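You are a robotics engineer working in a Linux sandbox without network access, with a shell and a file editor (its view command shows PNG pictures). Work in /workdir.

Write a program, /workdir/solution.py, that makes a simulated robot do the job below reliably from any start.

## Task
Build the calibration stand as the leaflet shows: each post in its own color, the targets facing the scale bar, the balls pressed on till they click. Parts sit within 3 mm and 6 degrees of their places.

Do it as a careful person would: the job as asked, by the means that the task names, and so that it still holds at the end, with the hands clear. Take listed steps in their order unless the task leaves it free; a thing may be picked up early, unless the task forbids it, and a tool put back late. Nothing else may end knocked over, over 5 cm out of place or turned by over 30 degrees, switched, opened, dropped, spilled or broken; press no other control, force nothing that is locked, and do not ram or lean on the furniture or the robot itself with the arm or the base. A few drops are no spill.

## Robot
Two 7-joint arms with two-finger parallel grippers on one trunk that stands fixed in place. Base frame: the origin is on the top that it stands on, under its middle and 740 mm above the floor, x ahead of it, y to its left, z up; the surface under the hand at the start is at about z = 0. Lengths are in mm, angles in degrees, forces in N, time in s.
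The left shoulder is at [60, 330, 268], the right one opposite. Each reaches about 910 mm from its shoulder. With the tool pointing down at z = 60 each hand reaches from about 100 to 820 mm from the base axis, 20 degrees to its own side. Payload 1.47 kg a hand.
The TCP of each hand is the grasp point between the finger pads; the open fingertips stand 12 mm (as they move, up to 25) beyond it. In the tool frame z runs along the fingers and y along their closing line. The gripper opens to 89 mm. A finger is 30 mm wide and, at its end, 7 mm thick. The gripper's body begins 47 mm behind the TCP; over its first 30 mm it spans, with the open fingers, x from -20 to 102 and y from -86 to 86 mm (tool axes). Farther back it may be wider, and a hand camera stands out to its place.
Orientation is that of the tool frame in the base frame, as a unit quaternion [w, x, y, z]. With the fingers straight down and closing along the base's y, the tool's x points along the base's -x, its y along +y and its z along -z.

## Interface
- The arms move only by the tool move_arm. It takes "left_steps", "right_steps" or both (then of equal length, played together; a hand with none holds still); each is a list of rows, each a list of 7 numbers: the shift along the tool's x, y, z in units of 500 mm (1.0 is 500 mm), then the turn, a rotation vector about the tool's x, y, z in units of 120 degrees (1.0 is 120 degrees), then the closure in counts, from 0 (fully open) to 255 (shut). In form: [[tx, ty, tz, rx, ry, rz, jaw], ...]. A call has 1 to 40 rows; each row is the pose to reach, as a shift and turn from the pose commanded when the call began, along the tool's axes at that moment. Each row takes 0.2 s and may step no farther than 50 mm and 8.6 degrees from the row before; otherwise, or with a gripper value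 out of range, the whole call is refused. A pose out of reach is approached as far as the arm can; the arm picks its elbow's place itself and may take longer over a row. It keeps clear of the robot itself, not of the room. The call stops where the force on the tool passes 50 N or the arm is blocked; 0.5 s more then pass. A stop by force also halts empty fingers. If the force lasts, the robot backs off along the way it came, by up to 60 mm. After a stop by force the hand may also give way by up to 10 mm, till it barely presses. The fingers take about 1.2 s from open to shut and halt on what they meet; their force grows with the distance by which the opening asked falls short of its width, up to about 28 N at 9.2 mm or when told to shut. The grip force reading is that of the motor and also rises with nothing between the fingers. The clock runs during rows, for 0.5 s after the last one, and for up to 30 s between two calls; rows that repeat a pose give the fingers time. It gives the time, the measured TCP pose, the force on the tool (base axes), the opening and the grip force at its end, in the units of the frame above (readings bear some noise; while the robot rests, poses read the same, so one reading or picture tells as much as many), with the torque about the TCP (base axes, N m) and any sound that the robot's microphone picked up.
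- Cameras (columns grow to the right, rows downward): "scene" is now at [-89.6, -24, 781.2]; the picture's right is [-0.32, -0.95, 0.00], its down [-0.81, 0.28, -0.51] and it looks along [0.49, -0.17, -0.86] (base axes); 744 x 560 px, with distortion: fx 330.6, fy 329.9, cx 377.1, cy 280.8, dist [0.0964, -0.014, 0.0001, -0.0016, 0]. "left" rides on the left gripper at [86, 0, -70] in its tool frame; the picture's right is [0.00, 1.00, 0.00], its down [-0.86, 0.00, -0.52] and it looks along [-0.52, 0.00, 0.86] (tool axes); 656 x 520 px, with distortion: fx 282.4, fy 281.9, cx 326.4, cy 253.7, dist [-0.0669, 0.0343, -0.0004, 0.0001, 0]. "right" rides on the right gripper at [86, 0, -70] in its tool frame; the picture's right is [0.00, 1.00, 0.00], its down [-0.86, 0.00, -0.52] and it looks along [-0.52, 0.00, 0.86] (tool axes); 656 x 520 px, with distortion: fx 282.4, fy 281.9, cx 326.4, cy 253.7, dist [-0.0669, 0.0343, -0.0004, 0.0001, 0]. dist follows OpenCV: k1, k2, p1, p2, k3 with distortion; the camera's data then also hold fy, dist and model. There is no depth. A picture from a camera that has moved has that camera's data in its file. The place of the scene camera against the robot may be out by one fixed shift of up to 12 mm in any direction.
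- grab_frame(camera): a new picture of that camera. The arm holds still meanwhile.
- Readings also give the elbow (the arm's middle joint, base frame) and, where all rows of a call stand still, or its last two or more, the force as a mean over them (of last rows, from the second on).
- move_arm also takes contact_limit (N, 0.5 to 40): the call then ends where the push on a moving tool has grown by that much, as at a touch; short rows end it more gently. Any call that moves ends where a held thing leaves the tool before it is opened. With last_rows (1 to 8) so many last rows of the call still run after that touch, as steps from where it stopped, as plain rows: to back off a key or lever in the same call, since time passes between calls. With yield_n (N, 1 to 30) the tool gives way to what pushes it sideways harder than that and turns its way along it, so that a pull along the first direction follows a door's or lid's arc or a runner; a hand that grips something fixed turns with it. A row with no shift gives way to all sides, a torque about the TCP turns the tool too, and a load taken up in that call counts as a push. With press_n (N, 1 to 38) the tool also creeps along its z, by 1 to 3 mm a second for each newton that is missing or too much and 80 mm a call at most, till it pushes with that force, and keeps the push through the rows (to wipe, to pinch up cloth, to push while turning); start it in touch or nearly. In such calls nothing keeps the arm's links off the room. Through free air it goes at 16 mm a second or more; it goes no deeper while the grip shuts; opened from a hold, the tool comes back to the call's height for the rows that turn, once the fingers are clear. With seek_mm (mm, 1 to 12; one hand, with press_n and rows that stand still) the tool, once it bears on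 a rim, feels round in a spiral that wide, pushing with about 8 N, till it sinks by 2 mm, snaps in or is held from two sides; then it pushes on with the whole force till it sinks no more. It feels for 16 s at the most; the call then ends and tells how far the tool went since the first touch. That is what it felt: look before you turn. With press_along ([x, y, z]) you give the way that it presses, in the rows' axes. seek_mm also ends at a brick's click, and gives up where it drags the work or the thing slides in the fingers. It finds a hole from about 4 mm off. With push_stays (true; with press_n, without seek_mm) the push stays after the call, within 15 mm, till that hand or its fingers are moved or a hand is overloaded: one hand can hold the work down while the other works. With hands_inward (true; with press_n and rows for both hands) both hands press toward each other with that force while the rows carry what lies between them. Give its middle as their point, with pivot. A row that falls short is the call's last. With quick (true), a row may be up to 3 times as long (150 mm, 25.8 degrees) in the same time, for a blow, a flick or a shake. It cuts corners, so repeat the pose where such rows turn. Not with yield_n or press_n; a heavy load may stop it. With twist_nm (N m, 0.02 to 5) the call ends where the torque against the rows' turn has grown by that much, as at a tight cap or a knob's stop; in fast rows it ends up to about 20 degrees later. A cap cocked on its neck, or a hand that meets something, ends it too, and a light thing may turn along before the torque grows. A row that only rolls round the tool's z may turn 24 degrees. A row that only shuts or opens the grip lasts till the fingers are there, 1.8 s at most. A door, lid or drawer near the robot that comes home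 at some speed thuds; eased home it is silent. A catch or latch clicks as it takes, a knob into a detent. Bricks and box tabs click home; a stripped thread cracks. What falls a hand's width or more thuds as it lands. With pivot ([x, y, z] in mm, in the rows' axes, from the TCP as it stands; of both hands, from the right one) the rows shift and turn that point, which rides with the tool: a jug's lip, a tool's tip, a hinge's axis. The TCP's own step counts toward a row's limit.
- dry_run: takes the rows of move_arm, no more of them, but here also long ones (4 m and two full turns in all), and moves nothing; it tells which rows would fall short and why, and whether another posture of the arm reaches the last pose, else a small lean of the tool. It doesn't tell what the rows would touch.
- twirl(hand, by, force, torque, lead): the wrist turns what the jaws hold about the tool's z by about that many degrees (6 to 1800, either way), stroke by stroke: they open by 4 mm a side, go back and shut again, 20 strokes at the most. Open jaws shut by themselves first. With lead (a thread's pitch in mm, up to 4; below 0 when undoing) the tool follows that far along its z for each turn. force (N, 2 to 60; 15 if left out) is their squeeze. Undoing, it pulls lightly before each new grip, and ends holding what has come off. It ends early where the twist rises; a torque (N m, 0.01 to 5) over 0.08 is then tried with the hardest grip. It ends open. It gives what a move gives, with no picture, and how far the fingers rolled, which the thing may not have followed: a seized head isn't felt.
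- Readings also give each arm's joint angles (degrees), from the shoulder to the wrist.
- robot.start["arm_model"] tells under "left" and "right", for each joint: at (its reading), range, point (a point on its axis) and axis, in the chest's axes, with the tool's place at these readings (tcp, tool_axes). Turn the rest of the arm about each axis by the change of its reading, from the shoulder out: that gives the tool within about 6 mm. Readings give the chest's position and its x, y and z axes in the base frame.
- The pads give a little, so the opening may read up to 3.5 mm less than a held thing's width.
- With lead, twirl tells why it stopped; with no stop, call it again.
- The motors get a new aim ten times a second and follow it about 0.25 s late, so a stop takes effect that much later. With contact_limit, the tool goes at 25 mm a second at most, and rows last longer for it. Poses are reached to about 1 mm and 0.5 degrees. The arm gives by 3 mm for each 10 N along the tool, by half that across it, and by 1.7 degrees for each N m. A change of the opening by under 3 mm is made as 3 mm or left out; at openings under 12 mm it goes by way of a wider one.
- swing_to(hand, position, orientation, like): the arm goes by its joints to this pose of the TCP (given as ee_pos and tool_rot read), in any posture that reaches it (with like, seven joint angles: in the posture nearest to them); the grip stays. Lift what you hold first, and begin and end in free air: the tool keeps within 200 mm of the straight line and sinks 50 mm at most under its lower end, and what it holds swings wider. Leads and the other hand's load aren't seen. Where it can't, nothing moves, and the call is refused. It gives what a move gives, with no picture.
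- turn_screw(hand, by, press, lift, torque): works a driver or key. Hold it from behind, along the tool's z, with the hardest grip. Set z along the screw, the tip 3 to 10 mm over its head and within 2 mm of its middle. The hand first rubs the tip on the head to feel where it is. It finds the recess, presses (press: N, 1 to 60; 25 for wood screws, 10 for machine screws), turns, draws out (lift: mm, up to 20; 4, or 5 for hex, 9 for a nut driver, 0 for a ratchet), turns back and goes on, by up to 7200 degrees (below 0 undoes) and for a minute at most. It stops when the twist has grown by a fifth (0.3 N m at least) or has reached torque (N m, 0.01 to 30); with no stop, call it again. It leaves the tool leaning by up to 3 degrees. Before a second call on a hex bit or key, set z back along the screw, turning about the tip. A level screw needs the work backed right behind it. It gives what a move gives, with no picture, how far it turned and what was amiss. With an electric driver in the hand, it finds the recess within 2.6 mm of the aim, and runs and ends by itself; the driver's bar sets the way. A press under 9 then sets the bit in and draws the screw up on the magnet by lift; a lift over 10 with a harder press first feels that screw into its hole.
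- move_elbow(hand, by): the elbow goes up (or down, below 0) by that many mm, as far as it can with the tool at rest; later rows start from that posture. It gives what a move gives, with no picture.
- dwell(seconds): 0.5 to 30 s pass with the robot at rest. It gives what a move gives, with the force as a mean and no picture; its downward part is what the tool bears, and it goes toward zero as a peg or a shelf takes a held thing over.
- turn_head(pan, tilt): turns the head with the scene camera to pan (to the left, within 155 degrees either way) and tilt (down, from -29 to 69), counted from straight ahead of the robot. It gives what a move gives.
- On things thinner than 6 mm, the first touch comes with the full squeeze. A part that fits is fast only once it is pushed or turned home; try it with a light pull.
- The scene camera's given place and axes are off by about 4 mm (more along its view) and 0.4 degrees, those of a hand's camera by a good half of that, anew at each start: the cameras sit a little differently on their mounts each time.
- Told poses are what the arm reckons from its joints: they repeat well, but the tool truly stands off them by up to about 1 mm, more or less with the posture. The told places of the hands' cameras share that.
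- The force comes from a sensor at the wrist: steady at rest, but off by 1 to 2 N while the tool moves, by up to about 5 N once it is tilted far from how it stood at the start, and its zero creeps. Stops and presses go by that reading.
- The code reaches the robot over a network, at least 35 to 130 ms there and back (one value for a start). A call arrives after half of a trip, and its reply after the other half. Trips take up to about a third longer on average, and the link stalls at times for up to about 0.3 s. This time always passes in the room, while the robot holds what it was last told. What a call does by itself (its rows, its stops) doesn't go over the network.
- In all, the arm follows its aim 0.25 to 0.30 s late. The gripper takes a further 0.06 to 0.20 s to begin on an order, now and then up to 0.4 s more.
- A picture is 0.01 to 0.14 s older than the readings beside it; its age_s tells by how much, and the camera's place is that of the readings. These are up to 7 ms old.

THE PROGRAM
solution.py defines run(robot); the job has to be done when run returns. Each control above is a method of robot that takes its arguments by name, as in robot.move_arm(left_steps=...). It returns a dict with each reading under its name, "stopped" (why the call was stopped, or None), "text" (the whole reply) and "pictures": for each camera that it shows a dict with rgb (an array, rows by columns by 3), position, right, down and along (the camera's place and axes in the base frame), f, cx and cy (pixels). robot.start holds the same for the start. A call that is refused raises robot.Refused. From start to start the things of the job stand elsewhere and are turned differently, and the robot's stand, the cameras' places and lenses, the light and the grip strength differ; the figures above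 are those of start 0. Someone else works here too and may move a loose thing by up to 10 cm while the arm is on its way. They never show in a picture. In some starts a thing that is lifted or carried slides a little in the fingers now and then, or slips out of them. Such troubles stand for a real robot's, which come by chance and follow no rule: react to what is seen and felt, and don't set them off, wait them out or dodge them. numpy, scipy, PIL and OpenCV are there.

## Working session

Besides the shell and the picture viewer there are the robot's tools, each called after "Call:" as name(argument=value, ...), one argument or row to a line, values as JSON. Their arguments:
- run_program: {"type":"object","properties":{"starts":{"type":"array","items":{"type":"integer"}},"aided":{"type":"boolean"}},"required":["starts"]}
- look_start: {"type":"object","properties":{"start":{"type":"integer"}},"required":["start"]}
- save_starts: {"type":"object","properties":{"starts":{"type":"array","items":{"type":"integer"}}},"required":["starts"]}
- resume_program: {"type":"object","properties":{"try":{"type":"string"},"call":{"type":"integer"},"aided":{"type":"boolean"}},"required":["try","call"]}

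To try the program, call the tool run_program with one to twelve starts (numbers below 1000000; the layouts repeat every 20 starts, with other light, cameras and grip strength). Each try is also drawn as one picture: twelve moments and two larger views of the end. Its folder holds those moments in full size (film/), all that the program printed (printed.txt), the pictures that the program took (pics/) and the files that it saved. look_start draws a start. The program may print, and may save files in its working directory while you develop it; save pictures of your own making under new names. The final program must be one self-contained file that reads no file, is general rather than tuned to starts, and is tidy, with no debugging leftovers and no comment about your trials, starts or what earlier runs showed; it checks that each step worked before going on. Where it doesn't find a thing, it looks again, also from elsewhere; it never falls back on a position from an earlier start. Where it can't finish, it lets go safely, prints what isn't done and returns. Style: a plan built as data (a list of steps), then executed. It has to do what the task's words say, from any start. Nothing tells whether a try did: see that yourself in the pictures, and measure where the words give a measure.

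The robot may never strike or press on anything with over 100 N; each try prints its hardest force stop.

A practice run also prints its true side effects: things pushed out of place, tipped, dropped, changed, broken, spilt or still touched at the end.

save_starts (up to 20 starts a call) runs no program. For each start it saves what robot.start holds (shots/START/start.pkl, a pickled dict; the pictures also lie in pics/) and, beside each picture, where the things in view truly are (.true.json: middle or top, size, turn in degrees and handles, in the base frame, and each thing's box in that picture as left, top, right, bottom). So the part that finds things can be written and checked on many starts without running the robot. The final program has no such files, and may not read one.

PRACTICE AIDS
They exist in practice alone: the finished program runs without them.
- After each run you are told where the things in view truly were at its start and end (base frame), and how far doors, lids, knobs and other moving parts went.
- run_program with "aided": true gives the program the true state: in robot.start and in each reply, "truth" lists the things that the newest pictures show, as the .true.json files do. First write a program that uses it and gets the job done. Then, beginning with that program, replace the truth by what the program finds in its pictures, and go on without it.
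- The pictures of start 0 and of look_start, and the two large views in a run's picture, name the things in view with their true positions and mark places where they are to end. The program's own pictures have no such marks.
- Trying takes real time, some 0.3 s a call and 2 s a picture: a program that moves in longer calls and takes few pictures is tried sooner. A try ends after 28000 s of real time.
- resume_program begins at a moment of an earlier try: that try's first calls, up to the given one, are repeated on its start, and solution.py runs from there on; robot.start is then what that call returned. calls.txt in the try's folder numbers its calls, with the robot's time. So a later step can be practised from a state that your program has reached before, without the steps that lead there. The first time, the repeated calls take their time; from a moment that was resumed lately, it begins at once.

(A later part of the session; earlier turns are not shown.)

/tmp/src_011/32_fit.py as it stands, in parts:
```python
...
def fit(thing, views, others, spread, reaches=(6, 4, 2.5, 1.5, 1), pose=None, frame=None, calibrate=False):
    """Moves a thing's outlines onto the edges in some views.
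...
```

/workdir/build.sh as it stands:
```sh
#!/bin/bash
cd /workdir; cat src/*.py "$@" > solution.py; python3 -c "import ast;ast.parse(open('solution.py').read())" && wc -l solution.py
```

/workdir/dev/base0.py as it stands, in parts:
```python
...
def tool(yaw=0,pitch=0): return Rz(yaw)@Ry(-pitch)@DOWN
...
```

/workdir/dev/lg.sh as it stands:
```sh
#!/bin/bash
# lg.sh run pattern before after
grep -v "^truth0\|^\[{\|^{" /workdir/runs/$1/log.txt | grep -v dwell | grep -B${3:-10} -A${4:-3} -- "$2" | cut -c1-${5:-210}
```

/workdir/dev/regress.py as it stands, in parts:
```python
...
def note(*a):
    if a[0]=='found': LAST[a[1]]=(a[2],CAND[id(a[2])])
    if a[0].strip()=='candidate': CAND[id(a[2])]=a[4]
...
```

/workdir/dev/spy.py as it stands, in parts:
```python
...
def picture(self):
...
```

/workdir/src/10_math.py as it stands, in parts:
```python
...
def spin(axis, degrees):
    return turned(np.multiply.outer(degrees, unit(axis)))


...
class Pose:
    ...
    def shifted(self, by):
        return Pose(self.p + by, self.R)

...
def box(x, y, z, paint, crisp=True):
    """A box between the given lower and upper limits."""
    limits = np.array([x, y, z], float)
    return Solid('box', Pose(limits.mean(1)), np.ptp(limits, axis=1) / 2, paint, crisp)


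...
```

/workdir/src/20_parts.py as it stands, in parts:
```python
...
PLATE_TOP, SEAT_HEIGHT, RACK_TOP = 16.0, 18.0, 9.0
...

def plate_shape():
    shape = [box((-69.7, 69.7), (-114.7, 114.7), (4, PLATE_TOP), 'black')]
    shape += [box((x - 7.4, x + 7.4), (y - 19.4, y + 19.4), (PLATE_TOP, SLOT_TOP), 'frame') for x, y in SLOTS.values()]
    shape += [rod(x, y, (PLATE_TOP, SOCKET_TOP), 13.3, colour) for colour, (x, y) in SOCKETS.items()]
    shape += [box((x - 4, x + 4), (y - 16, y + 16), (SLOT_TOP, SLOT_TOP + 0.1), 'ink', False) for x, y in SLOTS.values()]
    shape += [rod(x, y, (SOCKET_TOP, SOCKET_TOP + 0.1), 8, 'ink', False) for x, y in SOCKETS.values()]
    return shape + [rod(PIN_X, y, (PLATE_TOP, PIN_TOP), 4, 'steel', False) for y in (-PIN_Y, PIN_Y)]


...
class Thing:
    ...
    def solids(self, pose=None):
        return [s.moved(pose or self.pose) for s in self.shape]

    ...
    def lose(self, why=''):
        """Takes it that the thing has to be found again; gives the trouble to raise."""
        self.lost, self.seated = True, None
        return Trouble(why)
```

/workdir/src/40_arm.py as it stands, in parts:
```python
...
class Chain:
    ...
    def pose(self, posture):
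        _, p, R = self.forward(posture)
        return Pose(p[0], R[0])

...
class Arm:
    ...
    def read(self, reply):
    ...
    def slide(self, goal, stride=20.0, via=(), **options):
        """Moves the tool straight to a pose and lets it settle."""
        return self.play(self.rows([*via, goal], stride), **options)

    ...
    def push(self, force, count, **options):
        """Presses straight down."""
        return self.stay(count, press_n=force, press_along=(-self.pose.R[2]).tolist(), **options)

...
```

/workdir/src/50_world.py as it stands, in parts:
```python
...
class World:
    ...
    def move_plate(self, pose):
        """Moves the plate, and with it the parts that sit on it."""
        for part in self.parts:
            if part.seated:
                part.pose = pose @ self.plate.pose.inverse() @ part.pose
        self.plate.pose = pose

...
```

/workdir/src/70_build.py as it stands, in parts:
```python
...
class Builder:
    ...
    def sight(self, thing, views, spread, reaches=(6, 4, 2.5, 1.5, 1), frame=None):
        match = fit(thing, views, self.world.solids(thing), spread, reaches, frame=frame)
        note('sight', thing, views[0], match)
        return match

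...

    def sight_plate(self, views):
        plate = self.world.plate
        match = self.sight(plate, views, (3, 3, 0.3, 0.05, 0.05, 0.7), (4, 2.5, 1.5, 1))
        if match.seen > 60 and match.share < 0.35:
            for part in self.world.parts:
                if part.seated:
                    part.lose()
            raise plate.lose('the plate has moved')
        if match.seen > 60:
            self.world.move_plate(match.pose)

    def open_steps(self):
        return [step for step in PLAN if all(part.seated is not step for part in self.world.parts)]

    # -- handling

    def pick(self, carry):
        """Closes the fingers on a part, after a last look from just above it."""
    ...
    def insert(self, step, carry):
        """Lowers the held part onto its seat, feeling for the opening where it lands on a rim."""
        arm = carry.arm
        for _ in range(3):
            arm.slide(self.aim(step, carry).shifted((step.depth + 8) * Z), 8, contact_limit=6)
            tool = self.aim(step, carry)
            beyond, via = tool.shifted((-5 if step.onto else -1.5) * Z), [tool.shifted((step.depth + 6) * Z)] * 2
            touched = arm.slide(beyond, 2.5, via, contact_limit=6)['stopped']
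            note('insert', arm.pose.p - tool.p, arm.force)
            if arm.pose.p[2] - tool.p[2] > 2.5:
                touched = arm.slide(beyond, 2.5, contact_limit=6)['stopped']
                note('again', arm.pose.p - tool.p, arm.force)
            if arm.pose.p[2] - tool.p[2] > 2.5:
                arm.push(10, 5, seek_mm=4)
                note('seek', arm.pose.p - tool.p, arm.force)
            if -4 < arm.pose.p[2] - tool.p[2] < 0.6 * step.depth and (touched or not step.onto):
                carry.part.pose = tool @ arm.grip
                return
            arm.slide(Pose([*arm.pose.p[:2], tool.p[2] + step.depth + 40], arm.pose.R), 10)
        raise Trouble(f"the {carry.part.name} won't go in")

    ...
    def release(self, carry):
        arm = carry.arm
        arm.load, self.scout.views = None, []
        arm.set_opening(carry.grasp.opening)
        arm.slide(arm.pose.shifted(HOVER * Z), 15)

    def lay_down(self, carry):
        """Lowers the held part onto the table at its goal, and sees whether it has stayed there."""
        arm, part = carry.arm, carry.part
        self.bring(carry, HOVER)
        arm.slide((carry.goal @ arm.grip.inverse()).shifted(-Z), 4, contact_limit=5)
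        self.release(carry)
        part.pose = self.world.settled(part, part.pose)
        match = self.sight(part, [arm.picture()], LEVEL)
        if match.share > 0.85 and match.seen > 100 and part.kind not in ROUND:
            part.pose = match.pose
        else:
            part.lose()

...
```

```bash
cd /workdir && export OMP_NUM_THREADS=1 OPENBLAS_NUM_THREADS=1 && python3 - <<'EOF'
p='src/20_parts.py'; s=open(p).read()
s=s.replace('''def plate_shape():
    shape = [box((-69.7, 69.7), (-114.7, 114.7), (4, PLATE_TOP), 'black')]
''','''def plate_shape():
    """Of the slab only the top has a crisp outline: its lower edges merge with its shadow."""
    shape = [box((-69.7, 69.7), (-114.7, 114.7), z, 'black', crisp)
             for z, crisp in (((4, PLATE_TOP), False), ((PLATE_TOP, PLATE_TOP + 0.05), True))]
''')
open(p,'w').write(s)
p='src/70_build.py'; s=open(p).read()
old=s[s.index("    def sight_plate(self, views):"):s.index("    def open_steps(self):")]
new='''    def sight_plate(self, views):
        """Follows the plate, which lies loose and may have been pushed along a little."""
        plate, spread, reaches = self.world.plate, (3, 3, 0.3, 0.05, 0.05, 0.7), (4, 2.5, 1.5, 1)
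        match = self.sight(plate, views, spread, reaches)
        if match.seen <= 60:
            return
        for jog in 5 * spin(Z, range(0, 360, 45)) @ X if match.share < 0.7 else []:
            other = fit(plate, views, self.world.solids(plate), spread, reaches, plate.pose.shifted(jog))
            match = max(match, other, key=lambda option: option.support)
        if match.share < 0.45:
            for part in self.world.parts:
                if part.seated:
                    part.lose()
            raise plate.lose('the plate has moved')
        self.world.move_plate(match.pose)

'''
s=s.replace(old,new)
old=s[s.index("            touched = arm.slide(beyond, 2.5, via, contact_limit=6)"):s.index("            if arm.pose.p[2] - tool.p[2] > 2.5:\n                arm.push(10")]
new='''            for _ in range(5):
                height = arm.pose.p[2]
                touched, via = arm.slide(beyond, 2.5, via, contact_limit=6)['stopped'], []
                note('insert' if height - tool.p[2] > step.depth + 4 else 'again', arm.pose.p - tool.p, arm.force)
                if arm.pose.p[2] - tool.p[2] < 2.5 or height - arm.pose.p[2] < 0.4:
                    break
'''
s=s.replace(old,new)
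open(p,'w').write(s)
EOF
./build.sh dev/spy.py; cat dev/regress.py; time python3 dev/regress.py 015_start49 015_start57 015_start52 2>&1 | tail -20
```

```text
2163 solution.py
exec(open('/workdir/dev/lib.py').read())
# usage: regress.py [-kind] run...  replays all finds, prints differences from what was recorded
args=sys.argv[1:]; late='-late' in args; args=[a for a in args if a[0]!='-']
LAST={}; CAND={}
def note(*a):
    if a[0]=='found': LAST[a[1]]=(a[2],CAND[id(a[2])])
    if a[0].strip()=='candidate': CAND[id(a[2])]=a[4]
for run in args:
    recs=pickle.load(open(f'{rundir(run)}/finds.pkl','rb')); t0=time.time(); out=[]; shares=[]
    for k,rec in enumerate(recs):
        if late and k<11 or k>13 and '25' in run and not late: continue
        w,things,V,rec=replay(run,k); w.find(things,V,rec['around'],rec['radius'])
        was=[(t.name,Pose(*r)) for t,r in zip(things,rec['result']) if r]
        for t in things:
            c=[p for n,p in was if n==t.name]
            if t.lost:
                if len(c)>sum(1 for o in things if o.name==t.name and not o.lost): out.append(f'{k}:{t.name} LOST')
                continue
            m=LAST.get(t)
            if m and rec['radius']==40: shares.append(f'{t.name[:3]}{m[0].share*100:.0f}/{m[1]*100:.0f}')
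            if not c: out.append(f'{k}:{t.name} NEW {show(t.pose)} {m and m[0].share:.2f}'); continue
            p=min(c,key=lambda p:norm(p(t.core)-t.middle)); d=norm(p(t.core)-t.middle)
            a=angle(p.R[:,2],t.pose.R[:,2]) if t.kind not in('target',) else norm(p.step_to(t.pose)[3:])
            if d>2+3*(t.kind not in RESTS) or a>6: out.append(f'{k}:{t.name} d{d:.0f} a{a:.0f} {show(t.pose)} {m and m[0].share:.2f}')
    print(run,f'{time.time()-t0:.0f}s',*shares,flush=True)
    for o in out: print('    ',o,flush=True)
015_start49 108s bal87/97 bal96/95 bal94/99 red92/69 blu93/73 tar90/83 tar96/90 bal90/100
     0:peg strip d7 a0 [ 281.3 -208.    -0.2] z[0. 0. 1.] yaw-0.1 0.91
     0:case NEW [ 602.4 -507.2    0. ] z[-0.  0.  1.] yaw4.0 0.45
015_start57 90s bal90/90 bal97/97 bal92/82 red92/74 blu91/67 tar93/94 tar94/94
015_start52 104s bal97/98 bal93/99 bal100/100 red92/74 blu91/72 tar81/92 tar92/96
real	5m2.329s
user	4m56.410s
sys	0m5.760s
```

```bash
cd /workdir && dev/lg.sh 015_start53 "TROUBLE" 12 8 220; echo; dev/lg.sh 015_start61 "TROUBLE" 12 3 200; echo;  dev/lg.sh 015_start46 "blue post doesn't seem" 14 1 200
```

```text
 [142] picture left 
sight target #142 [260.1 363.1  47.6] z[-0.    1.   -0.08] yaw-180.0 seen 80 share 0.74   moved [0.5 3.7 0. ] [-0.  -0.  -0.2]
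 [144] t300 move_ l {'contact_limit': 12} [260.2, 432.7, 111.6] F [-0.2, -0.5, 0.2] op 22.1   
 [145] t303 move_ l {'contact_limit': 8} [260.2, 432.7, 65.0] F [-0.3, -0.3, 0.0] op 22.1   
 [146] t305 move_ l  [260.1, 432.7, 64.9] F [-0.3, 0.0, 0.0] op 6.0   
 [147] picture left 
sight target #147 [259.9 358.8  47.6] z[ 0.    1.   -0.08] yaw179.8 seen 67 share 0.73   moved [-0.1 -4.3  0. ] [ 0.   0.  -0.2]
 [148] t308 move_ l  [260.4, 432.8, 129.6] F [-0.1, -0.1, -0.3] op 6.0   
REFUSED swing_to it found no way there; nothing moved 
REFUSED swing_to it found no way there; nothing moved 
REFUSED swing_to it found no way there; nothing moved 
REFUSED swing_to it found no way there; nothing moved 
TROUBLE the left arm has no clear way 
 [153] t313 move_ l {'contact_limit': 10} [260.4, 432.9, 160.2] F [0.0, -0.1, -0.4] op 6.0   
 [154] t314 swing l  [298.1, 495.8, 175.9] F [-0.3, -0.4, 0.1] op 6.0 off6  
 [155] t315 swing l  [356.0, 542.4, 215.1] F [0.3, -0.3, -0.1] op 6.0 off9  
 [156] t316 swing l  [430.8, 563.5, 273.3] F [0.0, -0.3, 0.1] op 6.0 off10  
 [157] t318 swing l  [451.9, 518.5, 194.2] F [-0.2, -0.1, 0.1] op 6.0 off1  
 [158] t320 swing l  [470.0, 468.8, 158.8] F [0.3, 0.0, -0.1] op 6.0 off3  
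 [159] t322 swing l  [487.6, 405.2, 151.0] F [0.2, 0.2, -0.1] op 6.0 off40  
 [160] t324 swing l  [488.6, 319.8, 137.2] F [0.1, 0.1, -0.2] op 6.0 off1  

find 10 target [80, 89] [309.63 245.46  50.87] 40 
  candidate target [310.7 245.5   8.1] z[-0.01  0.    1.  ] yaw0.5 seen 133 share 0.87 476 0.89 1.2 
found target [310.7 245.5   8.1] z[-0.01  0.    1.  ] yaw0.5 seen 133 share 0.87 
carry scale bar on its pins left [ 173.2 -273.7   30.8] z[-0.   -0.41 -0.91] yaw89.2 [276.8   7.9  49. ] z[-0.   -0.41 -0.91] yaw90.0 13.8 
 [90] t207 move_ l  [340.9, 192.8, 220.7] F [-0.3, -0.1, -0.1] op 34.0   
 [91] t208 swing l  [340.5, 192.4, 256.0] F [0.0, -0.2, -0.4] op 34.0 off3  
 [92] t212 swing l  [173.3, -247.7, 89.8] F [-0.1, 0.1, -0.2] op 34.0 off2  
 [94] picture left 
sight scale bar #94 [ 172.  -332.5   -0.3] z[-0.  0.  1.] yaw-90.9 seen 366 share 1.00   moved [-0.5 -0.6 -0.2] [-0.   0.  -0.2]
 [96] t215 move_ l {'contact_limit': 12} [172.9, -254.9, 72.4] F [-0.1, 0.0, 0.0] op 34.0   
 [97] t218 move_ l {'contact_limit': 8} [173.2, -274.6, 30.2] F [-0.1, 0.0, -0.1] op 34.0   
 [98] t220 move_ l  [173.2, -274.6, 30.2] F [-0.1, 0.2, 0.0] op 0.0   
TROUBLE the fingers missed the scale bar 
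 [99] t222 move_ l  [173.1, -274.6, 30.2] F [-0.1, 0.0, -0.1] op 10.0   
 [100] t225 move_ l {'contact_limit': 15} [173.6, -261.5, 94.1] F [0.0, 0.2, -0.4] op 10.0   
 [101] t229 swing l  [409.2, 321.2, 287.4] F [0.2, 0.1, -0.3] op 10.0 off3  

 [206] picture left 
sight plate #206 [324.7  -0.3   0.6] z[-0.  0.  1.] yaw-0.3 seen 285 share 0.92   moved [0.1 0.2 0. ] [ 0.  -0.  -0.1]
sight blue post #206 [360.4 -85.4  90.9] z[-0. -0.  1.] yaw-30.1 seen 112 share 0.82   moved [0.8 0.3 0.3] [ 0. -0. -0.]
 [207] t394 move_ l {'contact_limit': 6} [358.4, -86.8, 137.8] F [0.4, -0.4, -0.4] op 14.1   
 [208] picture left 
sight plate #208 [324.6  -0.8   0.6] z[-0.  0.  1.] yaw-0.2 seen 288 share 0.90   moved [-0.1 -0.5 -0. ] [ 0. -0.  0.]
sight blue post #208 [358.1 -86.2  49.3] z[0.01 0.   1.  ] yaw-30.1 seen 92 share 0.93   moved [ 0.2 -0.7  0.5] [-0.3  0.7 -0. ]
 [209] t399 move_ l {'contact_limit': 6} [359.1, -86.8, 107.3] F [-0.4, 0.3, 2.7] op 14.1   
insert [0.53 0.06 0.15] [-0.4  0.3  2.7] 
 [210] t400 move_ l  [359.0, -86.8, 106.0] F [0.5, -0.4, 0.0] op 29.6   
 [211] t402 move_ l  [358.7, -86.7, 171.2] F [0.4, -0.4, 0.1] op 29.6   
 [212] picture left 
sight plate #212 [324.4  -0.5   0.6] z[-0.  0.  1.] yaw-0.3 seen 303 share 0.88   moved [-0.2  0.3  0. ] [ 0. -0. -0.]
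sight blue post #212 [360.6 -88.3  20.4] z[-0.01  0.01  1.  ] yaw-30.1 seen 65 share 0.91   moved [ 1.1 -1.8  1.6] [-0.7 -0.3 -0. ]
TROUBLE the blue post doesn't seem to sit right 
 [213] t404 move_ l  [358.7, -86.7, 171.0] F [0.4, -0.4, 0.0] op 39.5   
```

Call:
run_program(
  starts=[46,52,69,77,72,73,66,48],
)

```text
start 46: the program ran to its end; ended at 606 s after 347 calls; force stops 0; side effects: none; picture: runs/016_start46/film.png
truly, at the start (base frame, mm): blue post middle [380.0, 315.0, 64.0], turned -90.0 degrees; red post middle [380.0, 255.0, 49.0], turned -90.0 degrees; yellow post middle [380.0, 195.0, 79.0], turned -90.0 degrees; checkered target middle [310.0, 295.0, 43.0], turned -90.0 degrees; checkered target middle [310.0, 215.0, 43.0], turned -90.0 degrees; scale bar middle [418.0, -392.0, 6.0], turned -94.0 degrees; white ball middle [451.0, -155.0, 24.0], turned 115.0 degrees; white ball middle [470.0, 24.0, 24.0], turned -82.0 degrees; white ball middle [283.0, -218.0, 24.0], turned 161.0 degrees; leaflet middle [637.0, -17.0, 133.0], turned -83.0 degrees; calibration plate middle [325.0, 0.0, 20.0], turned -90.0 degrees
truly, at the end (base frame, mm): blue post middle [360.0, -85.0, 73.0], turned 75.0 degrees; red post middle [360.0, 85.0, 58.0], turned -61.0 degrees; yellow post middle [365.0, 0.0, 88.0], turned -120.0 degrees; checkered target middle [317.0, 48.0, 52.0], turned -90.0 degrees; checkered target middle [317.0, -48.0, 52.0], turned -90.0 degrees; scale bar middle [277.0, 0.0, 24.0], turned -90.0 degrees; white ball middle [360.0, -85.0, 142.0], turned 149.0 degrees; white ball middle [360.0, 85.0, 112.0], turned -104.0 degrees; white ball middle [365.0, 0.0, 172.0], turned 178.0 degrees
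Going back over it: the blue post is not where it was.
The stand is built and checked.

start 52: the program ran to its end; ended at 653 s after 351 calls; force stops 0; side effects: none; picture: runs/016_start52/film.png
truly, at the start (base frame, mm): blue post middle [280.0, 415.0, 64.0], turned -90.0 degrees; red post middle [280.0, 355.0, 49.0], turned -90.0 degrees; yellow post middle [280.0, 295.0, 79.0], turned -90.0 degrees; checkered target middle [210.0, 395.0, 43.0], turned -90.0 degrees; checkered target middle [210.0, 315.0, 43.0], turned -90.0 degrees; scale bar middle [355.0, 80.0, 6.0], turned 109.0 degrees; white ball middle [368.0, -116.0, 24.0], turned 27.0 degrees; white ball middle [97.0, 22.0, 24.0], turned 20.0 degrees; white ball middle [128.0, -169.0, 24.0], turned 30.0 degrees; leaflet middle [542.0, 102.0, 133.0], turned -94.0 degrees; calibration plate middle [225.0, 100.0, 20.0], turned -90.0 degrees
truly, at the end (base frame, mm): blue post middle [260.0, 15.0, 73.0], turned -131.0 degrees; red post middle [260.0, 185.0, 58.0], turned -88.0 degrees; yellow post middle [265.0, 100.0, 88.0], turned -105.0 degrees; checkered target middle [217.0, 52.0, 52.0], turned -90.0 degrees; checkered target middle [217.0, 148.0, 52.0], turned -90.0 degrees; scale bar middle [177.0, 100.0, 24.0], turned 90.0 degrees; white ball middle [260.0, 185.0, 112.0], turned -94.0 degrees; white ball middle [265.0, 100.0, 172.0], turned 9.0 degrees; white ball middle [260.0, 15.0, 142.0], turned -47.0 degrees
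Going back over it: the ball is not where it was.
The stand is built and checked.

start 69: the program ran to its end; ended at 587 s after 317 calls; force stops 0; side effects: none; picture: runs/016_start69/film.png
truly, at the start (base frame, mm): blue post middle [280.0, 365.0, 64.0], turned -90.0 degrees; red post middle [280.0, 305.0, 49.0], turned -90.0 degrees; yellow post middle [280.0, 245.0, 79.0], turned -90.0 degrees; checkered target middle [210.0, 345.0, 43.0], turned -90.0 degrees; checkered target middle [210.0, 265.0, 43.0], turned -90.0 degrees; scale bar middle [94.0, -158.0, 6.0], turned -80.0 degrees; white ball middle [411.0, -301.0, 24.0], turned 178.0 degrees; white ball middle [186.0, -109.0, 24.0], turned -58.0 degrees; white ball middle [358.0, -58.0, 24.0], turned -168.0 degrees; leaflet middle [564.0, -21.0, 133.0], turned -92.0 degrees; calibration plate middle [225.0, 50.0, 20.0], turned -90.0 degrees; camera lens middle [590.0, 630.0, 40.0], turned -90.0 degrees
truly, at the end (base frame, mm): blue post middle [260.0, -35.0, 73.0], turned 159.0 degrees; red post middle [260.0, 135.0, 58.0], turned -47.0 degrees; yellow post middle [265.0, 50.0, 88.0], turned -89.0 degrees; checkered target middle [217.0, 2.0, 52.0], turned -90.0 degrees; checkered target middle [217.0, 98.0, 52.0], turned -90.0 degrees; scale bar middle [177.0, 50.0, 24.0], turned 90.0 degrees; white ball middle [265.0, 50.0, 172.0], turned -69.0 degrees; white ball middle [260.0, -35.0, 142.0], turned 41.0 degrees; white ball middle [260.0, 135.0, 112.0], turned -47.0 degrees
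The stand is built and checked.

start 77: the program ran to its end; ended at 634 s after 340 calls; force stops 0; side effects: none; picture: runs/016_start77/film.png
truly, at the start (base frame, mm): blue post middle [280.0, 315.0, 64.0], turned -90.0 degrees; red post middle [280.0, 255.0, 49.0], turned -90.0 degrees; yellow post middle [280.0, 195.0, 79.0], turned -90.0 degrees; checkered target middle [210.0, 295.0, 43.0], turned -90.0 degrees; checkered target middle [210.0, 215.0, 43.0], turned -90.0 degrees; scale bar middle [222.0, -299.0, 6.0], turned -79.0 degrees; white ball middle [63.0, -151.0, 24.0], turned -17.0 degrees; white ball middle [93.0, -219.0, 24.0], turned 109.0 degrees; white ball middle [300.0, -186.0, 33.0], turned 74.0 degrees; leaflet middle [556.0, -11.0, 133.0], turned -71.0 degrees; camera lens middle [590.0, 580.0, 40.0], turned -90.0 degrees; calibration plate middle [225.0, 0.0, 20.0], turned -90.0 degrees
truly, at the end (base frame, mm): blue post middle [260.0, -85.0, 73.0], turned -74.0 degrees; red post middle [260.0, 85.0, 58.0], turned -46.0 degrees; yellow post middle [265.0, 0.0, 88.0], turned 159.0 degrees; checkered target middle [217.0, 48.0, 52.0], turned -90.0 degrees; checkered target middle [217.0, -48.0, 52.0], turned -91.0 degrees; scale bar middle [177.0, 0.0, 24.0], turned 90.0 degrees; white ball middle [260.0, -85.0, 142.0], turned 42.0 degrees; white ball middle [265.0, 0.0, 172.0], turned 9.0 degrees; white ball middle [260.0, 85.0, 112.0], turned 54.0 degrees
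The stand is built and checked.

start 72: the program ran to its end; ended at 596 s after 330 calls; force stops 0; side effects: none; picture: runs/016_start72/film.png
truly, at the start (base frame, mm): blue post middle [280.0, 415.0, 64.0], turned -90.0 degrees; red post middle [280.0, 355.0, 49.0], turned -90.0 degrees; yellow post middle [280.0, 295.0, 79.0], turned -90.0 degrees; checkered target middle [210.0, 395.0, 43.0], turned -90.0 degrees; checkered target middle [210.0, 315.0, 43.0], turned -90.0 degrees; scale bar middle [355.0, 80.0, 6.0], turned 109.0 degrees; white ball middle [368.0, -116.0, 24.0], turned 27.0 degrees; white ball middle [97.0, 22.0, 24.0], turned 20.0 degrees; white ball middle [128.0, -169.0, 24.0], turned 30.0 degrees; leaflet middle [542.0, 102.0, 133.0], turned -94.0 degrees; calibration plate middle [225.0, 100.0, 20.0], turned -90.0 degrees; camera lens middle [590.0, 680.0, 40.0], turned -90.0 degrees
truly, at the end (base frame, mm): blue post middle [260.0, 15.0, 73.0], turned 179.0 degrees; red post middle [260.0, 185.0, 58.0], turned -112.0 degrees; yellow post middle [265.0, 100.0, 88.0], turned -138.0 degrees; checkered target middle [217.0, 52.0, 52.0], turned -90.0 degrees; checkered target middle [215.0, 148.0, 52.0], turned -90.0 degrees; scale bar middle [177.0, 100.0, 24.0], turned 90.0 degrees; white ball middle [260.0, 185.0, 112.0], turned 104.0 degrees; white ball middle [265.0, 100.0, 172.0], turned -161.0 degrees; white ball middle [260.0, 15.0, 142.0], turned 145.0 degrees
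The stand is built and checked.

start 73: the program ran to its end; ended at 607 s after 340 calls; force stops 0; side effects: none; picture: runs/016_start73/film.png
truly, at the start (base frame, mm): blue post middle [330.0, 415.0, 64.0], turned -90.0 degrees; red post middle [330.0, 355.0, 49.0], turned -90.0 degrees; yellow post middle [330.0, 295.0, 79.0], turned -90.0 degrees; checkered target middle [260.0, 395.0, 43.0], turned -90.0 degrees; checkered target middle [260.0, 315.0, 43.0], turned -90.0 degrees; scale bar middle [335.0, -313.0, 6.0], turned 173.0 degrees; white ball middle [423.0, 161.0, 24.0], turned 87.0 degrees; white ball middle [149.0, -74.0, 24.0], turned 8.0 degrees; white ball middle [215.0, -65.0, 24.0], turned -84.0 degrees; leaflet middle [588.0, -20.0, 133.0], turned -84.0 degrees; calibration plate middle [275.0, 100.0, 20.0], turned -90.0 degrees; camera lens middle [640.0, 680.0, 40.0], turned -90.0 degrees
truly, at the end (base frame, mm): blue post middle [310.0, 15.0, 73.0], turned -136.0 degrees; red post middle [310.0, 185.0, 58.0], turned 167.0 degrees; yellow post middle [315.0, 100.0, 88.0], turned 149.0 degrees; checkered target middle [267.0, 148.0, 52.0], turned -90.0 degrees; checkered target middle [267.0, 52.0, 52.0], turned -90.0 degrees; scale bar middle [227.0, 100.0, 24.0], turned -90.0 degrees; white ball middle [310.0, 185.0, 112.0], turned -18.0 degrees; white ball middle [315.0, 100.0, 172.0], turned 30.0 degrees; white ball middle [310.0, 15.0, 142.0], turned -88.0 degrees
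Going back over it: the target is not where it was.
The stand is built and checked.

start 66: the program ran to its end; ended at 555 s after 327 calls; force stops 0; side effects: none; picture: runs/016_start66/film.png
truly, at the start (base frame, mm): blue post middle [380.0, 315.0, 64.0], turned -90.0 degrees; red post middle [380.0, 255.0, 49.0], turned -90.0 degrees; yellow post middle [380.0, 195.0, 79.0], turned -90.0 degrees; checkered target middle [310.0, 295.0, 43.0], turned -90.0 degrees; checkered target middle [310.0, 215.0, 43.0], turned -90.0 degrees; scale bar middle [418.0, -392.0, 6.0], turned -94.0 degrees; white ball middle [451.0, -155.0, 24.0], turned 115.0 degrees; white ball middle [470.0, 24.0, 24.0], turned -82.0 degrees; white ball middle [283.0, -218.0, 24.0], turned 161.0 degrees; calibration plate middle [325.0, 0.0, 20.0], turned -90.0 degrees; leaflet middle [637.0, -17.0, 133.0], turned -83.0 degrees; camera lens middle [690.0, 580.0, 40.0], turned -90.0 degrees
truly, at the end (base frame, mm): blue post middle [360.0, -85.0, 73.0], turned -166.0 degrees; red post middle [360.0, 85.0, 58.0], turned -16.0 degrees; yellow post middle [365.0, 0.0, 88.0], turned 169.0 degrees; checkered target middle [317.0, 48.0, 52.0], turned -90.0 degrees; checkered target middle [317.0, -48.0, 52.0], turned -90.0 degrees; scale bar middle [277.0, 0.0, 24.0], turned -90.0 degrees; white ball middle [360.0, -85.0, 142.0], turned 114.0 degrees; white ball middle [360.0, 85.0, 112.0], turned 172.0 degrees; white ball middle [365.0, 0.0, 172.0], turned 168.0 degrees
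The stand is built and checked.

start 48: the program ran to its end; ended at 655 s after 363 calls; force stops 0; side effects: none; picture: runs/016_start48/film.png
truly, at the start (base frame, mm): blue post middle [380.0, 365.0, 64.0], turned -90.0 degrees; red post middle [380.0, 305.0, 49.0], turned -90.0 degrees; yellow post middle [380.0, 245.0, 79.0], turned -90.0 degrees; checkered target middle [310.0, 345.0, 43.0], turned -90.0 degrees; checkered target middle [310.0, 265.0, 43.0], turned -90.0 degrees; scale bar middle [119.0, -170.0, 6.0], turned -90.0 degrees; white ball middle [216.0, -305.0, 24.0], turned -75.0 degrees; white ball middle [268.0, -148.0, 24.0], turned 150.0 degrees; white ball middle [495.0, 22.0, 24.0], turned -179.0 degrees; calibration plate middle [325.0, 50.0, 20.0], turned -90.0 degrees; leaflet middle [672.0, 74.0, 133.0], turned -97.0 degrees; camera lens middle [690.0, 630.0, 40.0], turned -90.0 degrees
truly, at the end (base frame, mm): blue post middle [360.0, -35.0, 73.0], turned 46.0 degrees; red post middle [360.0, 135.0, 58.0], turned 149.0 degrees; yellow post middle [365.0, 50.0, 88.0], turned 123.0 degrees; checkered target middle [317.0, 98.0, 52.0], turned -91.0 degrees; checkered target middle [317.0, 2.0, 52.0], turned -90.0 degrees; scale bar middle [277.0, 50.0, 24.0], turned 90.0 degrees; white ball middle [365.0, 50.0, 172.0], turned 108.0 degrees; white ball middle [360.0, -35.0, 142.0], turned -101.0 degrees; white ball middle [360.0, 135.0, 112.0], turned -167.0 degrees
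Going back over it: the scale bar slipped out of the fingers.
The stand is built and checked.
```

```bash
cd /workdir && grep -v dwell runs/016_start72/log.txt | awk '/^carry target in the left/{f=1} f{print} /^carry yellow/{if(f)exit}' | cut -c1-190; grep "^sight target" runs/016_start72/log.txt | tail -2 | cut -c1-190; ls runs/016_start72 | grep -v view; for d in runs/016_* runs/015_start{49,53,57,61,63} runs/012_*; do echo $d $(grep "^sight target" $d/log.txt | tail -2 | sed 's/.*#[0-9]* //; s/seen.*share//; s/moved.*//'); done
```

```text
carry target in the left slot, facing the bar left [211.4 314.8  68.4] z[-0.21  0.   -0.98] yaw-0.1 [217.9 148.2  78.2] z[-0.21 -0.   -0.98] yaw0.0 7.9 
 [146] t298 swing l  [211.7, 314.7, 168.1] F [-0.3, 0.8, -0.1] op 64.8 off5  
 [147] t299 swing l  [212.3, 314.7, 133.4] F [-0.5, 0.9, 0.0] op 64.8 off6  
 [149] picture left 
sight target #149 [210.7 314.8   7.9] z[-0. -0.  1.] yaw0.1 seen 121 share 0.84   moved [ 1.1 -0.1 -0. ] [0.  0.  0.2]
 [151] t302 move_ l {'contact_limit': 12} [211.8, 314.5, 114.0] F [-0.4, 0.7, -0.2] op 64.8   
 [152] t306 move_ l {'contact_limit': 8} [212.9, 315.0, 67.9] F [-0.3, 1.0, -0.1] op 64.8   
 [153] t307 move_ l  [213.0, 315.0, 68.0] F [-0.3, 1.0, 0.2] op 49.9   
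 [154] picture left 
sight target #154 [210.1 314.9   7.9] z[0. 0. 1.] yaw0.4 seen 103 share 0.85   moved [-0.5  0.1  0. ] [-0.   0.   0.4]
 [155] t310 move_ l  [213.0, 314.7, 133.2] F [-0.2, 0.8, -0.3] op 49.9   
 [156] t312 swing l  [218.6, 254.6, 185.4] F [-0.5, 1.0, -0.3] op 49.9 off3  
 [157] t314 swing l  [219.4, 148.8, 141.4] F [-0.2, 0.7, -0.3] op 49.9 off1  
 [159] picture left 
sight plate #159 [224.8 100.2  -0.5] z[0. 0. 1.] yaw0.2 seen 450 share 0.89   moved [ 0.7  0.2 -0.3] [0.  0.  0.1]
sight target #159 [215.1 148.4  81.7] z[0.04 0.01 1.  ] yaw0.1 seen 148 share 0.98   moved [0.2 0.  0.3] [-0.1  2.1 -0.1]
 [160] t318 move_ l {'contact_limit': 6} [218.1, 149.1, 99.9] F [-0.3, 0.7, -0.1] op 49.9   
 [161] picture left 
sight plate #161 [224.9 100.5  -0.5] z[0. 0. 1.] yaw0.2 seen 479 share 0.79   moved [ 0.2  0.3 -0.1] [ 0.1 -0.  -0. ]
sight target #161 [216.2 149.2  40.3] z[ 0.01 -0.01  1.  ] yaw-0.4 seen 142 share 0.99   moved [ 0.6 -0.2  0.3] [ 0.3  0.7 -0.5]
 [162] t321 move_ l {'contact_limit': 6} [217.8, 148.0, 77.3] F [-0.4, 0.7, 0.7] op 49.9  STOP:  row 13 : the force on the tool changed by as much as was asked  
insert [-0.38 -0.82  0.32] [-0.4  0.7  0.7] 
 [163] t323 move_ l  [217.8, 148.0, 77.2] F [-0.1, 0.7, 0.1] op 64.8   
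 [164] t325 move_ l  [217.7, 148.2, 142.2] F [-0.3, 0.8, -0.1] op 64.8   
 [165] picture left 
sight plate #165 [224.9 100.1  -0.6] z[0. 0. 1.] yaw0.1 seen 414 share 0.93   moved [-0.1 -0.3 -0. ] [ 0.  0. -0.]
sight target #165 [216.7 148.   17.9] z[-0.04 -0.    1.  ] yaw-0.2 seen 114 share 0.95   moved [-1.8 -0.8  0.5] [ 0.4 -2.2 -0.4]
carry yellow post in its socket left [280.3 295.4 127.8] z[-0.  0. -1.] yaw30.0 [265.  100.3 136.4] z[-0. -0. -1.] yaw-18.2 1.2 
sight target #321 [217.2 148.   17.3] z[-0.07 -0.    1.  ] yaw-0.2 seen 238 share 0.98   moved [-0.7  0.2 -1. ] [-0.2 -1.9 -0. ]
sight target #321 [217.   51.8  17.2] z[-0.  0.  1.] yaw-0.6 seen 225 share 0.96   moved [ 0.5  0.3 -0.1] [-0.7 -0.8 -0.5]
calls.txt
film
film.png
finds.pkl
log.txt
pics
printed.txt
solution.py
runs/016_start46 [316.6 -49.6 19.4] z[-0.01 -0. 1. ] yaw-1.1 0.92 [316.1 47.3 18.5] z[ 0.01 -0.01 1. ] yaw-0.6 0.95
runs/016_start48 [315.7 2.1 17. ] z[ 0.01 -0. 1. ] yaw-1.0 0.94 [315.6 97.4 17.1] z[0. 0. 1.] yaw-1.6 0.96
runs/016_start52 [216.2 147.9 17.6] z[-0. 0. 1.] yaw-0.2 0.97 [216.2 52.5 18. ] z[-0. -0. 1.] yaw-0.2 0.94
runs/016_start66 [316. -48.8 18.1] z[0. 0.01 1. ] yaw-1.3 0.94 [316.4 47.5 16.9] z[ 0. -0. 1.] yaw-0.3 0.95
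runs/016_start69 [216. 97.4 17.6] z[0.01 0. 1. ] yaw0.0 0.99 [216. 1.8 17.6] z[ 0.01 -0. 1. ] yaw-0.1 0.98
runs/016_start72 [217.2 148. 17.3] z[-0.07 -0. 1. ] yaw-0.2 0.98 [217. 51.8 17.2] z[-0. 0. 1.] yaw-0.6 0.96
runs/016_start73 [266.3 50.9 16.7] z[0.01 0.02 1. ] yaw-0.7 0.97 [266.4 148.1 17.2] z[ 0.01 -0. 1. ] yaw-0.1 0.96
runs/016_start77 [216.2 -46.9 16.4] z[ 0.01 -0.01 1. ] yaw-0.9 0.96 [215.9 48.3 16.6] z[0.01 0. 1. ] yaw-0.1 0.96
runs/015_start49 [216. 97.8 17.4] z[0.01 0.01 0.99] yaw-0.6 0.96 [215.6 1.4 18. ] z[0.01 0.01 0.99] yaw-0.7 0.94
runs/015_start53 [266.3 51.9 17.8] z[ 0.01 -0.01 0.99] yaw-0.3 0.98 [266.5 148.3 18. ] z[ 0.01 -0. 0.99] yaw-0.3 0.99
runs/015_start57 [216.4 -48.2 18.2] z[0. 0.01 1. ] yaw-0.7 0.97 [216.3 47.9 18. ] z[0. 0. 1.] yaw-0.3 0.98
runs/015_start61 [316.4 -97.6 17. ] z[ 0. -0. 1.01] yaw-0.1 0.96 [316.4 -2.6 17. ] z[-0. 0. 1.01] yaw-1.1 0.96
runs/015_start63 [ 316.4 -197.4 16.6] z[ 0.01 -0.01 1. ] yaw-0.3 0.96 [ 316.8 -101.7 16.8] z[ 0.01 -0. 1. ] yaw-0.4 0.94
runs/012_start31 [267.3 -48.3 17.1] z[-0.01 0. 1. ] yaw-0.7 0.96 [267.3 48.1 16.4] z[-0. -0. 1.] yaw-0.1 0.95
runs/012_start37 [210.3 294.7 8.7] z[0. 0. 1.] yaw-0.0 0.77 [156.2 292.1 3.6] z[-0.31 0.95 -0.02] yaw145.5 0.58
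runs/012_start40 [ 316.9 -197.4 16.9] z[ 0. -0. 1.] yaw-0.7 0.94 [ 317.1 -101.9 16.6] z[ 0. -0. 1.] yaw-0.4 0.97
runs/012_start41 [316.7 -98.9 17.1] z[0. 0.01 1. ] yaw-1.1 0.98 [316.9 -2.4 17. ] z[0. 0. 1.] yaw-1.4 0.98
runs/012_start42 [ 266. -148.1 17.5] z[ 0. -0. 1.] yaw-0.4 0.98 [266.6 -52.7 17.3] z[-0. 0. 1.] yaw-0.6 0.96
runs/012_start43 [ 316.3 -197.7 17.2] z[ 0.01 -0. 1. ] yaw-0.2 1.00 [ 316.7 -101.6 17.4] z[ 0.01 -0. 1. ] yaw0.2 0.98
runs/012_start44 [316.2 52.2 17. ] z[0.01 0. 1. ] yaw-0.4 0.95 [316.3 147.8 17.6] z[ 0.01 -0. 1. ] yaw-0.2 0.96
runs/012_start45 [316.5 -96.1 17.5] z[ 0.01 -0.01 1. ] yaw0.2 0.99 [316.2 -0.9 17.7] z[-0. -0. 1.] yaw0.1 0.99
```

```bash
cd /workdir && grep -h "^press" runs/01[256]_*/log.txt | awk '{print $NF}' | sort | uniq -c; grep -h "^press" runs/01[256]_*/log.txt | grep False | head; grep -h "^press" runs/016_*/log.txt | head -8; python3 dev/sum.py 016; dev/lg.sh 016_start48 "TROUBLE" 8 22 170
```

```text
      2 False
     64 True
press [ 7.25  0.83 -4.52] [ 2.6 -0.4 25.3] False 
press [  5.91  -7.37 -63.82] [ 8.3 -4.4  2.8] False 
press [ 3.79 -4.22 -0.72] [-2.2  0.3 25.6] True 
press [ 7.02  4.54 -0.4 ] [-0.9 -0.9 24.7] True 
press [ 7.12  5.41 -0.66] [-0.5 -0.3 25. ] True 
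press [ 5.27 -4.33 -3.62] [-2.2  0.9 23.2] True 
press [ 5.67  4.96 -3.96] [-0.8 -0.7 23.5] True 
press [ 3.69 -5.57 -1.15] [-0.2 -0.5 25.2] True 
press [ 3.18  5.71 -1.88] [-2.9 -4.4 25.3] True 
press [ 6.5  -5.14 -1.03] [-1.4  1.4 24.6] True 
46 init [] ins [-0.1, -0.5, -0.4, -0.7, -0.8, 0.5, 1.8, 1.4, 1.1] low [] thud 0 refused 0 real 941 cpu 170 sim 606.3 calls 347 
48 init [] ins [0.4, -0.7, -0.5, -0.0, -0.1, 1.2, 1.3, 1.6, 10.6, 1.6] low [] thud 0 refused 1 real 1025 cpu 186 sim 654.8 calls 363 
52 init [] ins [17.2, -0.2, -0.7, 0.2, -0.9, 0.1, 1.2, 1.4, 1.5] low ['ball #256 0.01'] thud 0 refused 0 real 1026 cpu 208 sim 653.3 calls 351 
66 init ['case LOST'] ins [17.4, 0.0, 0.1, 2.3, -0.4, 0.5, 1.2, 0.7, 0.9] low [] thud 0 refused 0 real 865 cpu 140 sim 555.2 calls 327 
69 init [] ins [-0.4, 9.0, 10.3, 0.6, -0.4, 19.4, 0.6, 0.9, 0.5] low [] thud 0 refused 0 real 881 cpu 149 sim 587.3 calls 317 
72 init [] ins [15.9, -0.9, 0.3, 0.2, -0.8, 0.6, 1.4, 1.4, 1.5] low [] thud 0 refused 0 real 894 cpu 164 sim 595.6 calls 330 
73 init [] ins [16.6, -0.6, -0.9, -0.2, -0.2, 0.0, 0.9, 1.3, 1.3] low ['target #144 0.42'] thud 0 refused 0 real 909 cpu 150 sim 606.9 calls 340 
77 init [] ins [0.7, -0.6, -0.0, 0.9, -0.3, 1.2, 1.0, 1.1, 0.9] low [] thud 0 refused 0 real 929 cpu 158 sim 633.8 calls 340 
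 [91] picture left 
sight scale bar #91 [ 118.  -169.5   -0.5] z[-0.  0.  1.] yaw-89.4 seen 496 share 1.00   moved [-0.4  0.8 -0.4] [-0.1  0.   0.2]
 [93] t214 move_ l {'contact_limit': 12} [118.1, -175.1, 73.8] F [0.0, -0.2, -0.3] op 40.3   
 [94] t216 move_ l {'contact_limit': 8} [117.7, -176.6, 29.2] F [0.0, -0.1, -0.3] op 40.3   
 [95] t218 move_ l  [117.8, -176.6, 29.2] F [0.1, -0.3, -0.2] op 24.1   
 [96] picture left 
sight scale bar #96 [ 117.7 -169.6   -0. ] z[-0.  0.  1.] yaw-89.3 seen 618 share 0.93   moved [-0.3 -0.1  0.5] [-0.1 -0.   0.2]
 [97] t220 move_ l  [118.3, -176.5, 75.8] F [0.1, 0.0, -0.7] op 0.0  STOP:  row 7 : the held thing left the tool  
TROUBLE the scale bar slipped out of the fingers 
 [98] t222 move_ l  [118.3, -176.5, 75.8] F [-0.2, -0.1, -0.4] op 10.1   
 [99] t225 move_ l {'contact_limit': 15} [118.7, -169.4, 139.9] F [0.1, 0.0, -0.4] op 10.1   
 [100] t229 swing l  [389.9, 331.1, 283.3] F [0.2, -0.5, -0.9] op 10.1 off2  
 [101] t232 swing l  [100.0, 700.4, 400.2] F [0.1, 0.1, -0.2] op 10.1 off2  
 [103] t237 swing r  [160.6, -456.0, 218.9] F [0.8, -1.0, -0.6] op 88.9 off1  
 [104] t239 swing r  [198.1, -169.9, 213.6] F [0.8, -0.4, -0.4] op 88.9 off1  
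 [106] picture right 
 [107] t242 swing r  [117.4, -89.2, 214.0] F [0.9, -0.1, -0.1] op 88.9 off2  
 [109] picture right 
leads scale bar [106, 109] (array([ 112., -170.,    6.]), 960) (array([ 110., -151.,    6.]), 915) (array([ 111., -172.,   13.]), 622) (array([ 110., -169.,   12.]), 557)
 [110] t246 swing r  [121.6, -153.1, 119.6] F [0.6, 0.1, 0.5] op 88.9 off1  
 [112] picture right 
 [113] t249 swing r  [156.7, -169.9, 112.5] F [1.0, -0.3, -0.7] op 88.9 off1  
 [115] picture right 
find 11 scale bar [112, 115] [ 111.58 -170.15    6.37] 59.49999999999999 
  candidate scale bar [ 111.3 -170.7   -0.1] z[-0.  0.  1.] yaw-85.5 seen 814 share 0.92 3089 0.98 1.0 
found scale bar [ 111.3 -170.7   -0.1] z[-0.  0.  1.] yaw-85.5 seen 814 share 0.92 
carry scale bar on its pins left [ 111.7 -177.1   29.3] z[ 0.02 -0.21 -0.98] yaw94.4 [276.2  56.4  47.5] z[ 0.    0.21 -0.98] yaw-89.9 4.7 
 [116] t257 move_ l  [100.2, 700.5, 400.0] F [-0.1, 0.0, -0.2] op 40.0   
 [117] t260 swing r  [481.6, -329.0, 291.2] F [0.2, -0.2, 0.2] op 88.9 off0  
 [118] t263 swing r  [100.5, -699.7, 399.4] F [0.4, -0.2, -0.1] op 88.9 off3  
 [120] t266 swing l  [496.6, 463.7, 400.9] F [-0.3, 0.3, -0.1] op 40.0 off2  
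```

```bash
cd /workdir && python3 - <<'EOF'
p='src/70_build.py'; s=open(p).read()
s=s.replace('''        self.release(carry)
        views = [arm.picture()]
        self.sight_plate(views)
''','''        self.release(carry)
        if step.onto and not (arm.clicked or in_place):
            raise part.lose(f'the ball on the {step.onto} has not clicked')
        views = [arm.picture()]
        self.sight_plate(views)
''')
open(p,'w').write(s)
EOF
./build.sh dev/spy.py; cp -r src /tmp/src_016
```

```text
2165 solution.py
```

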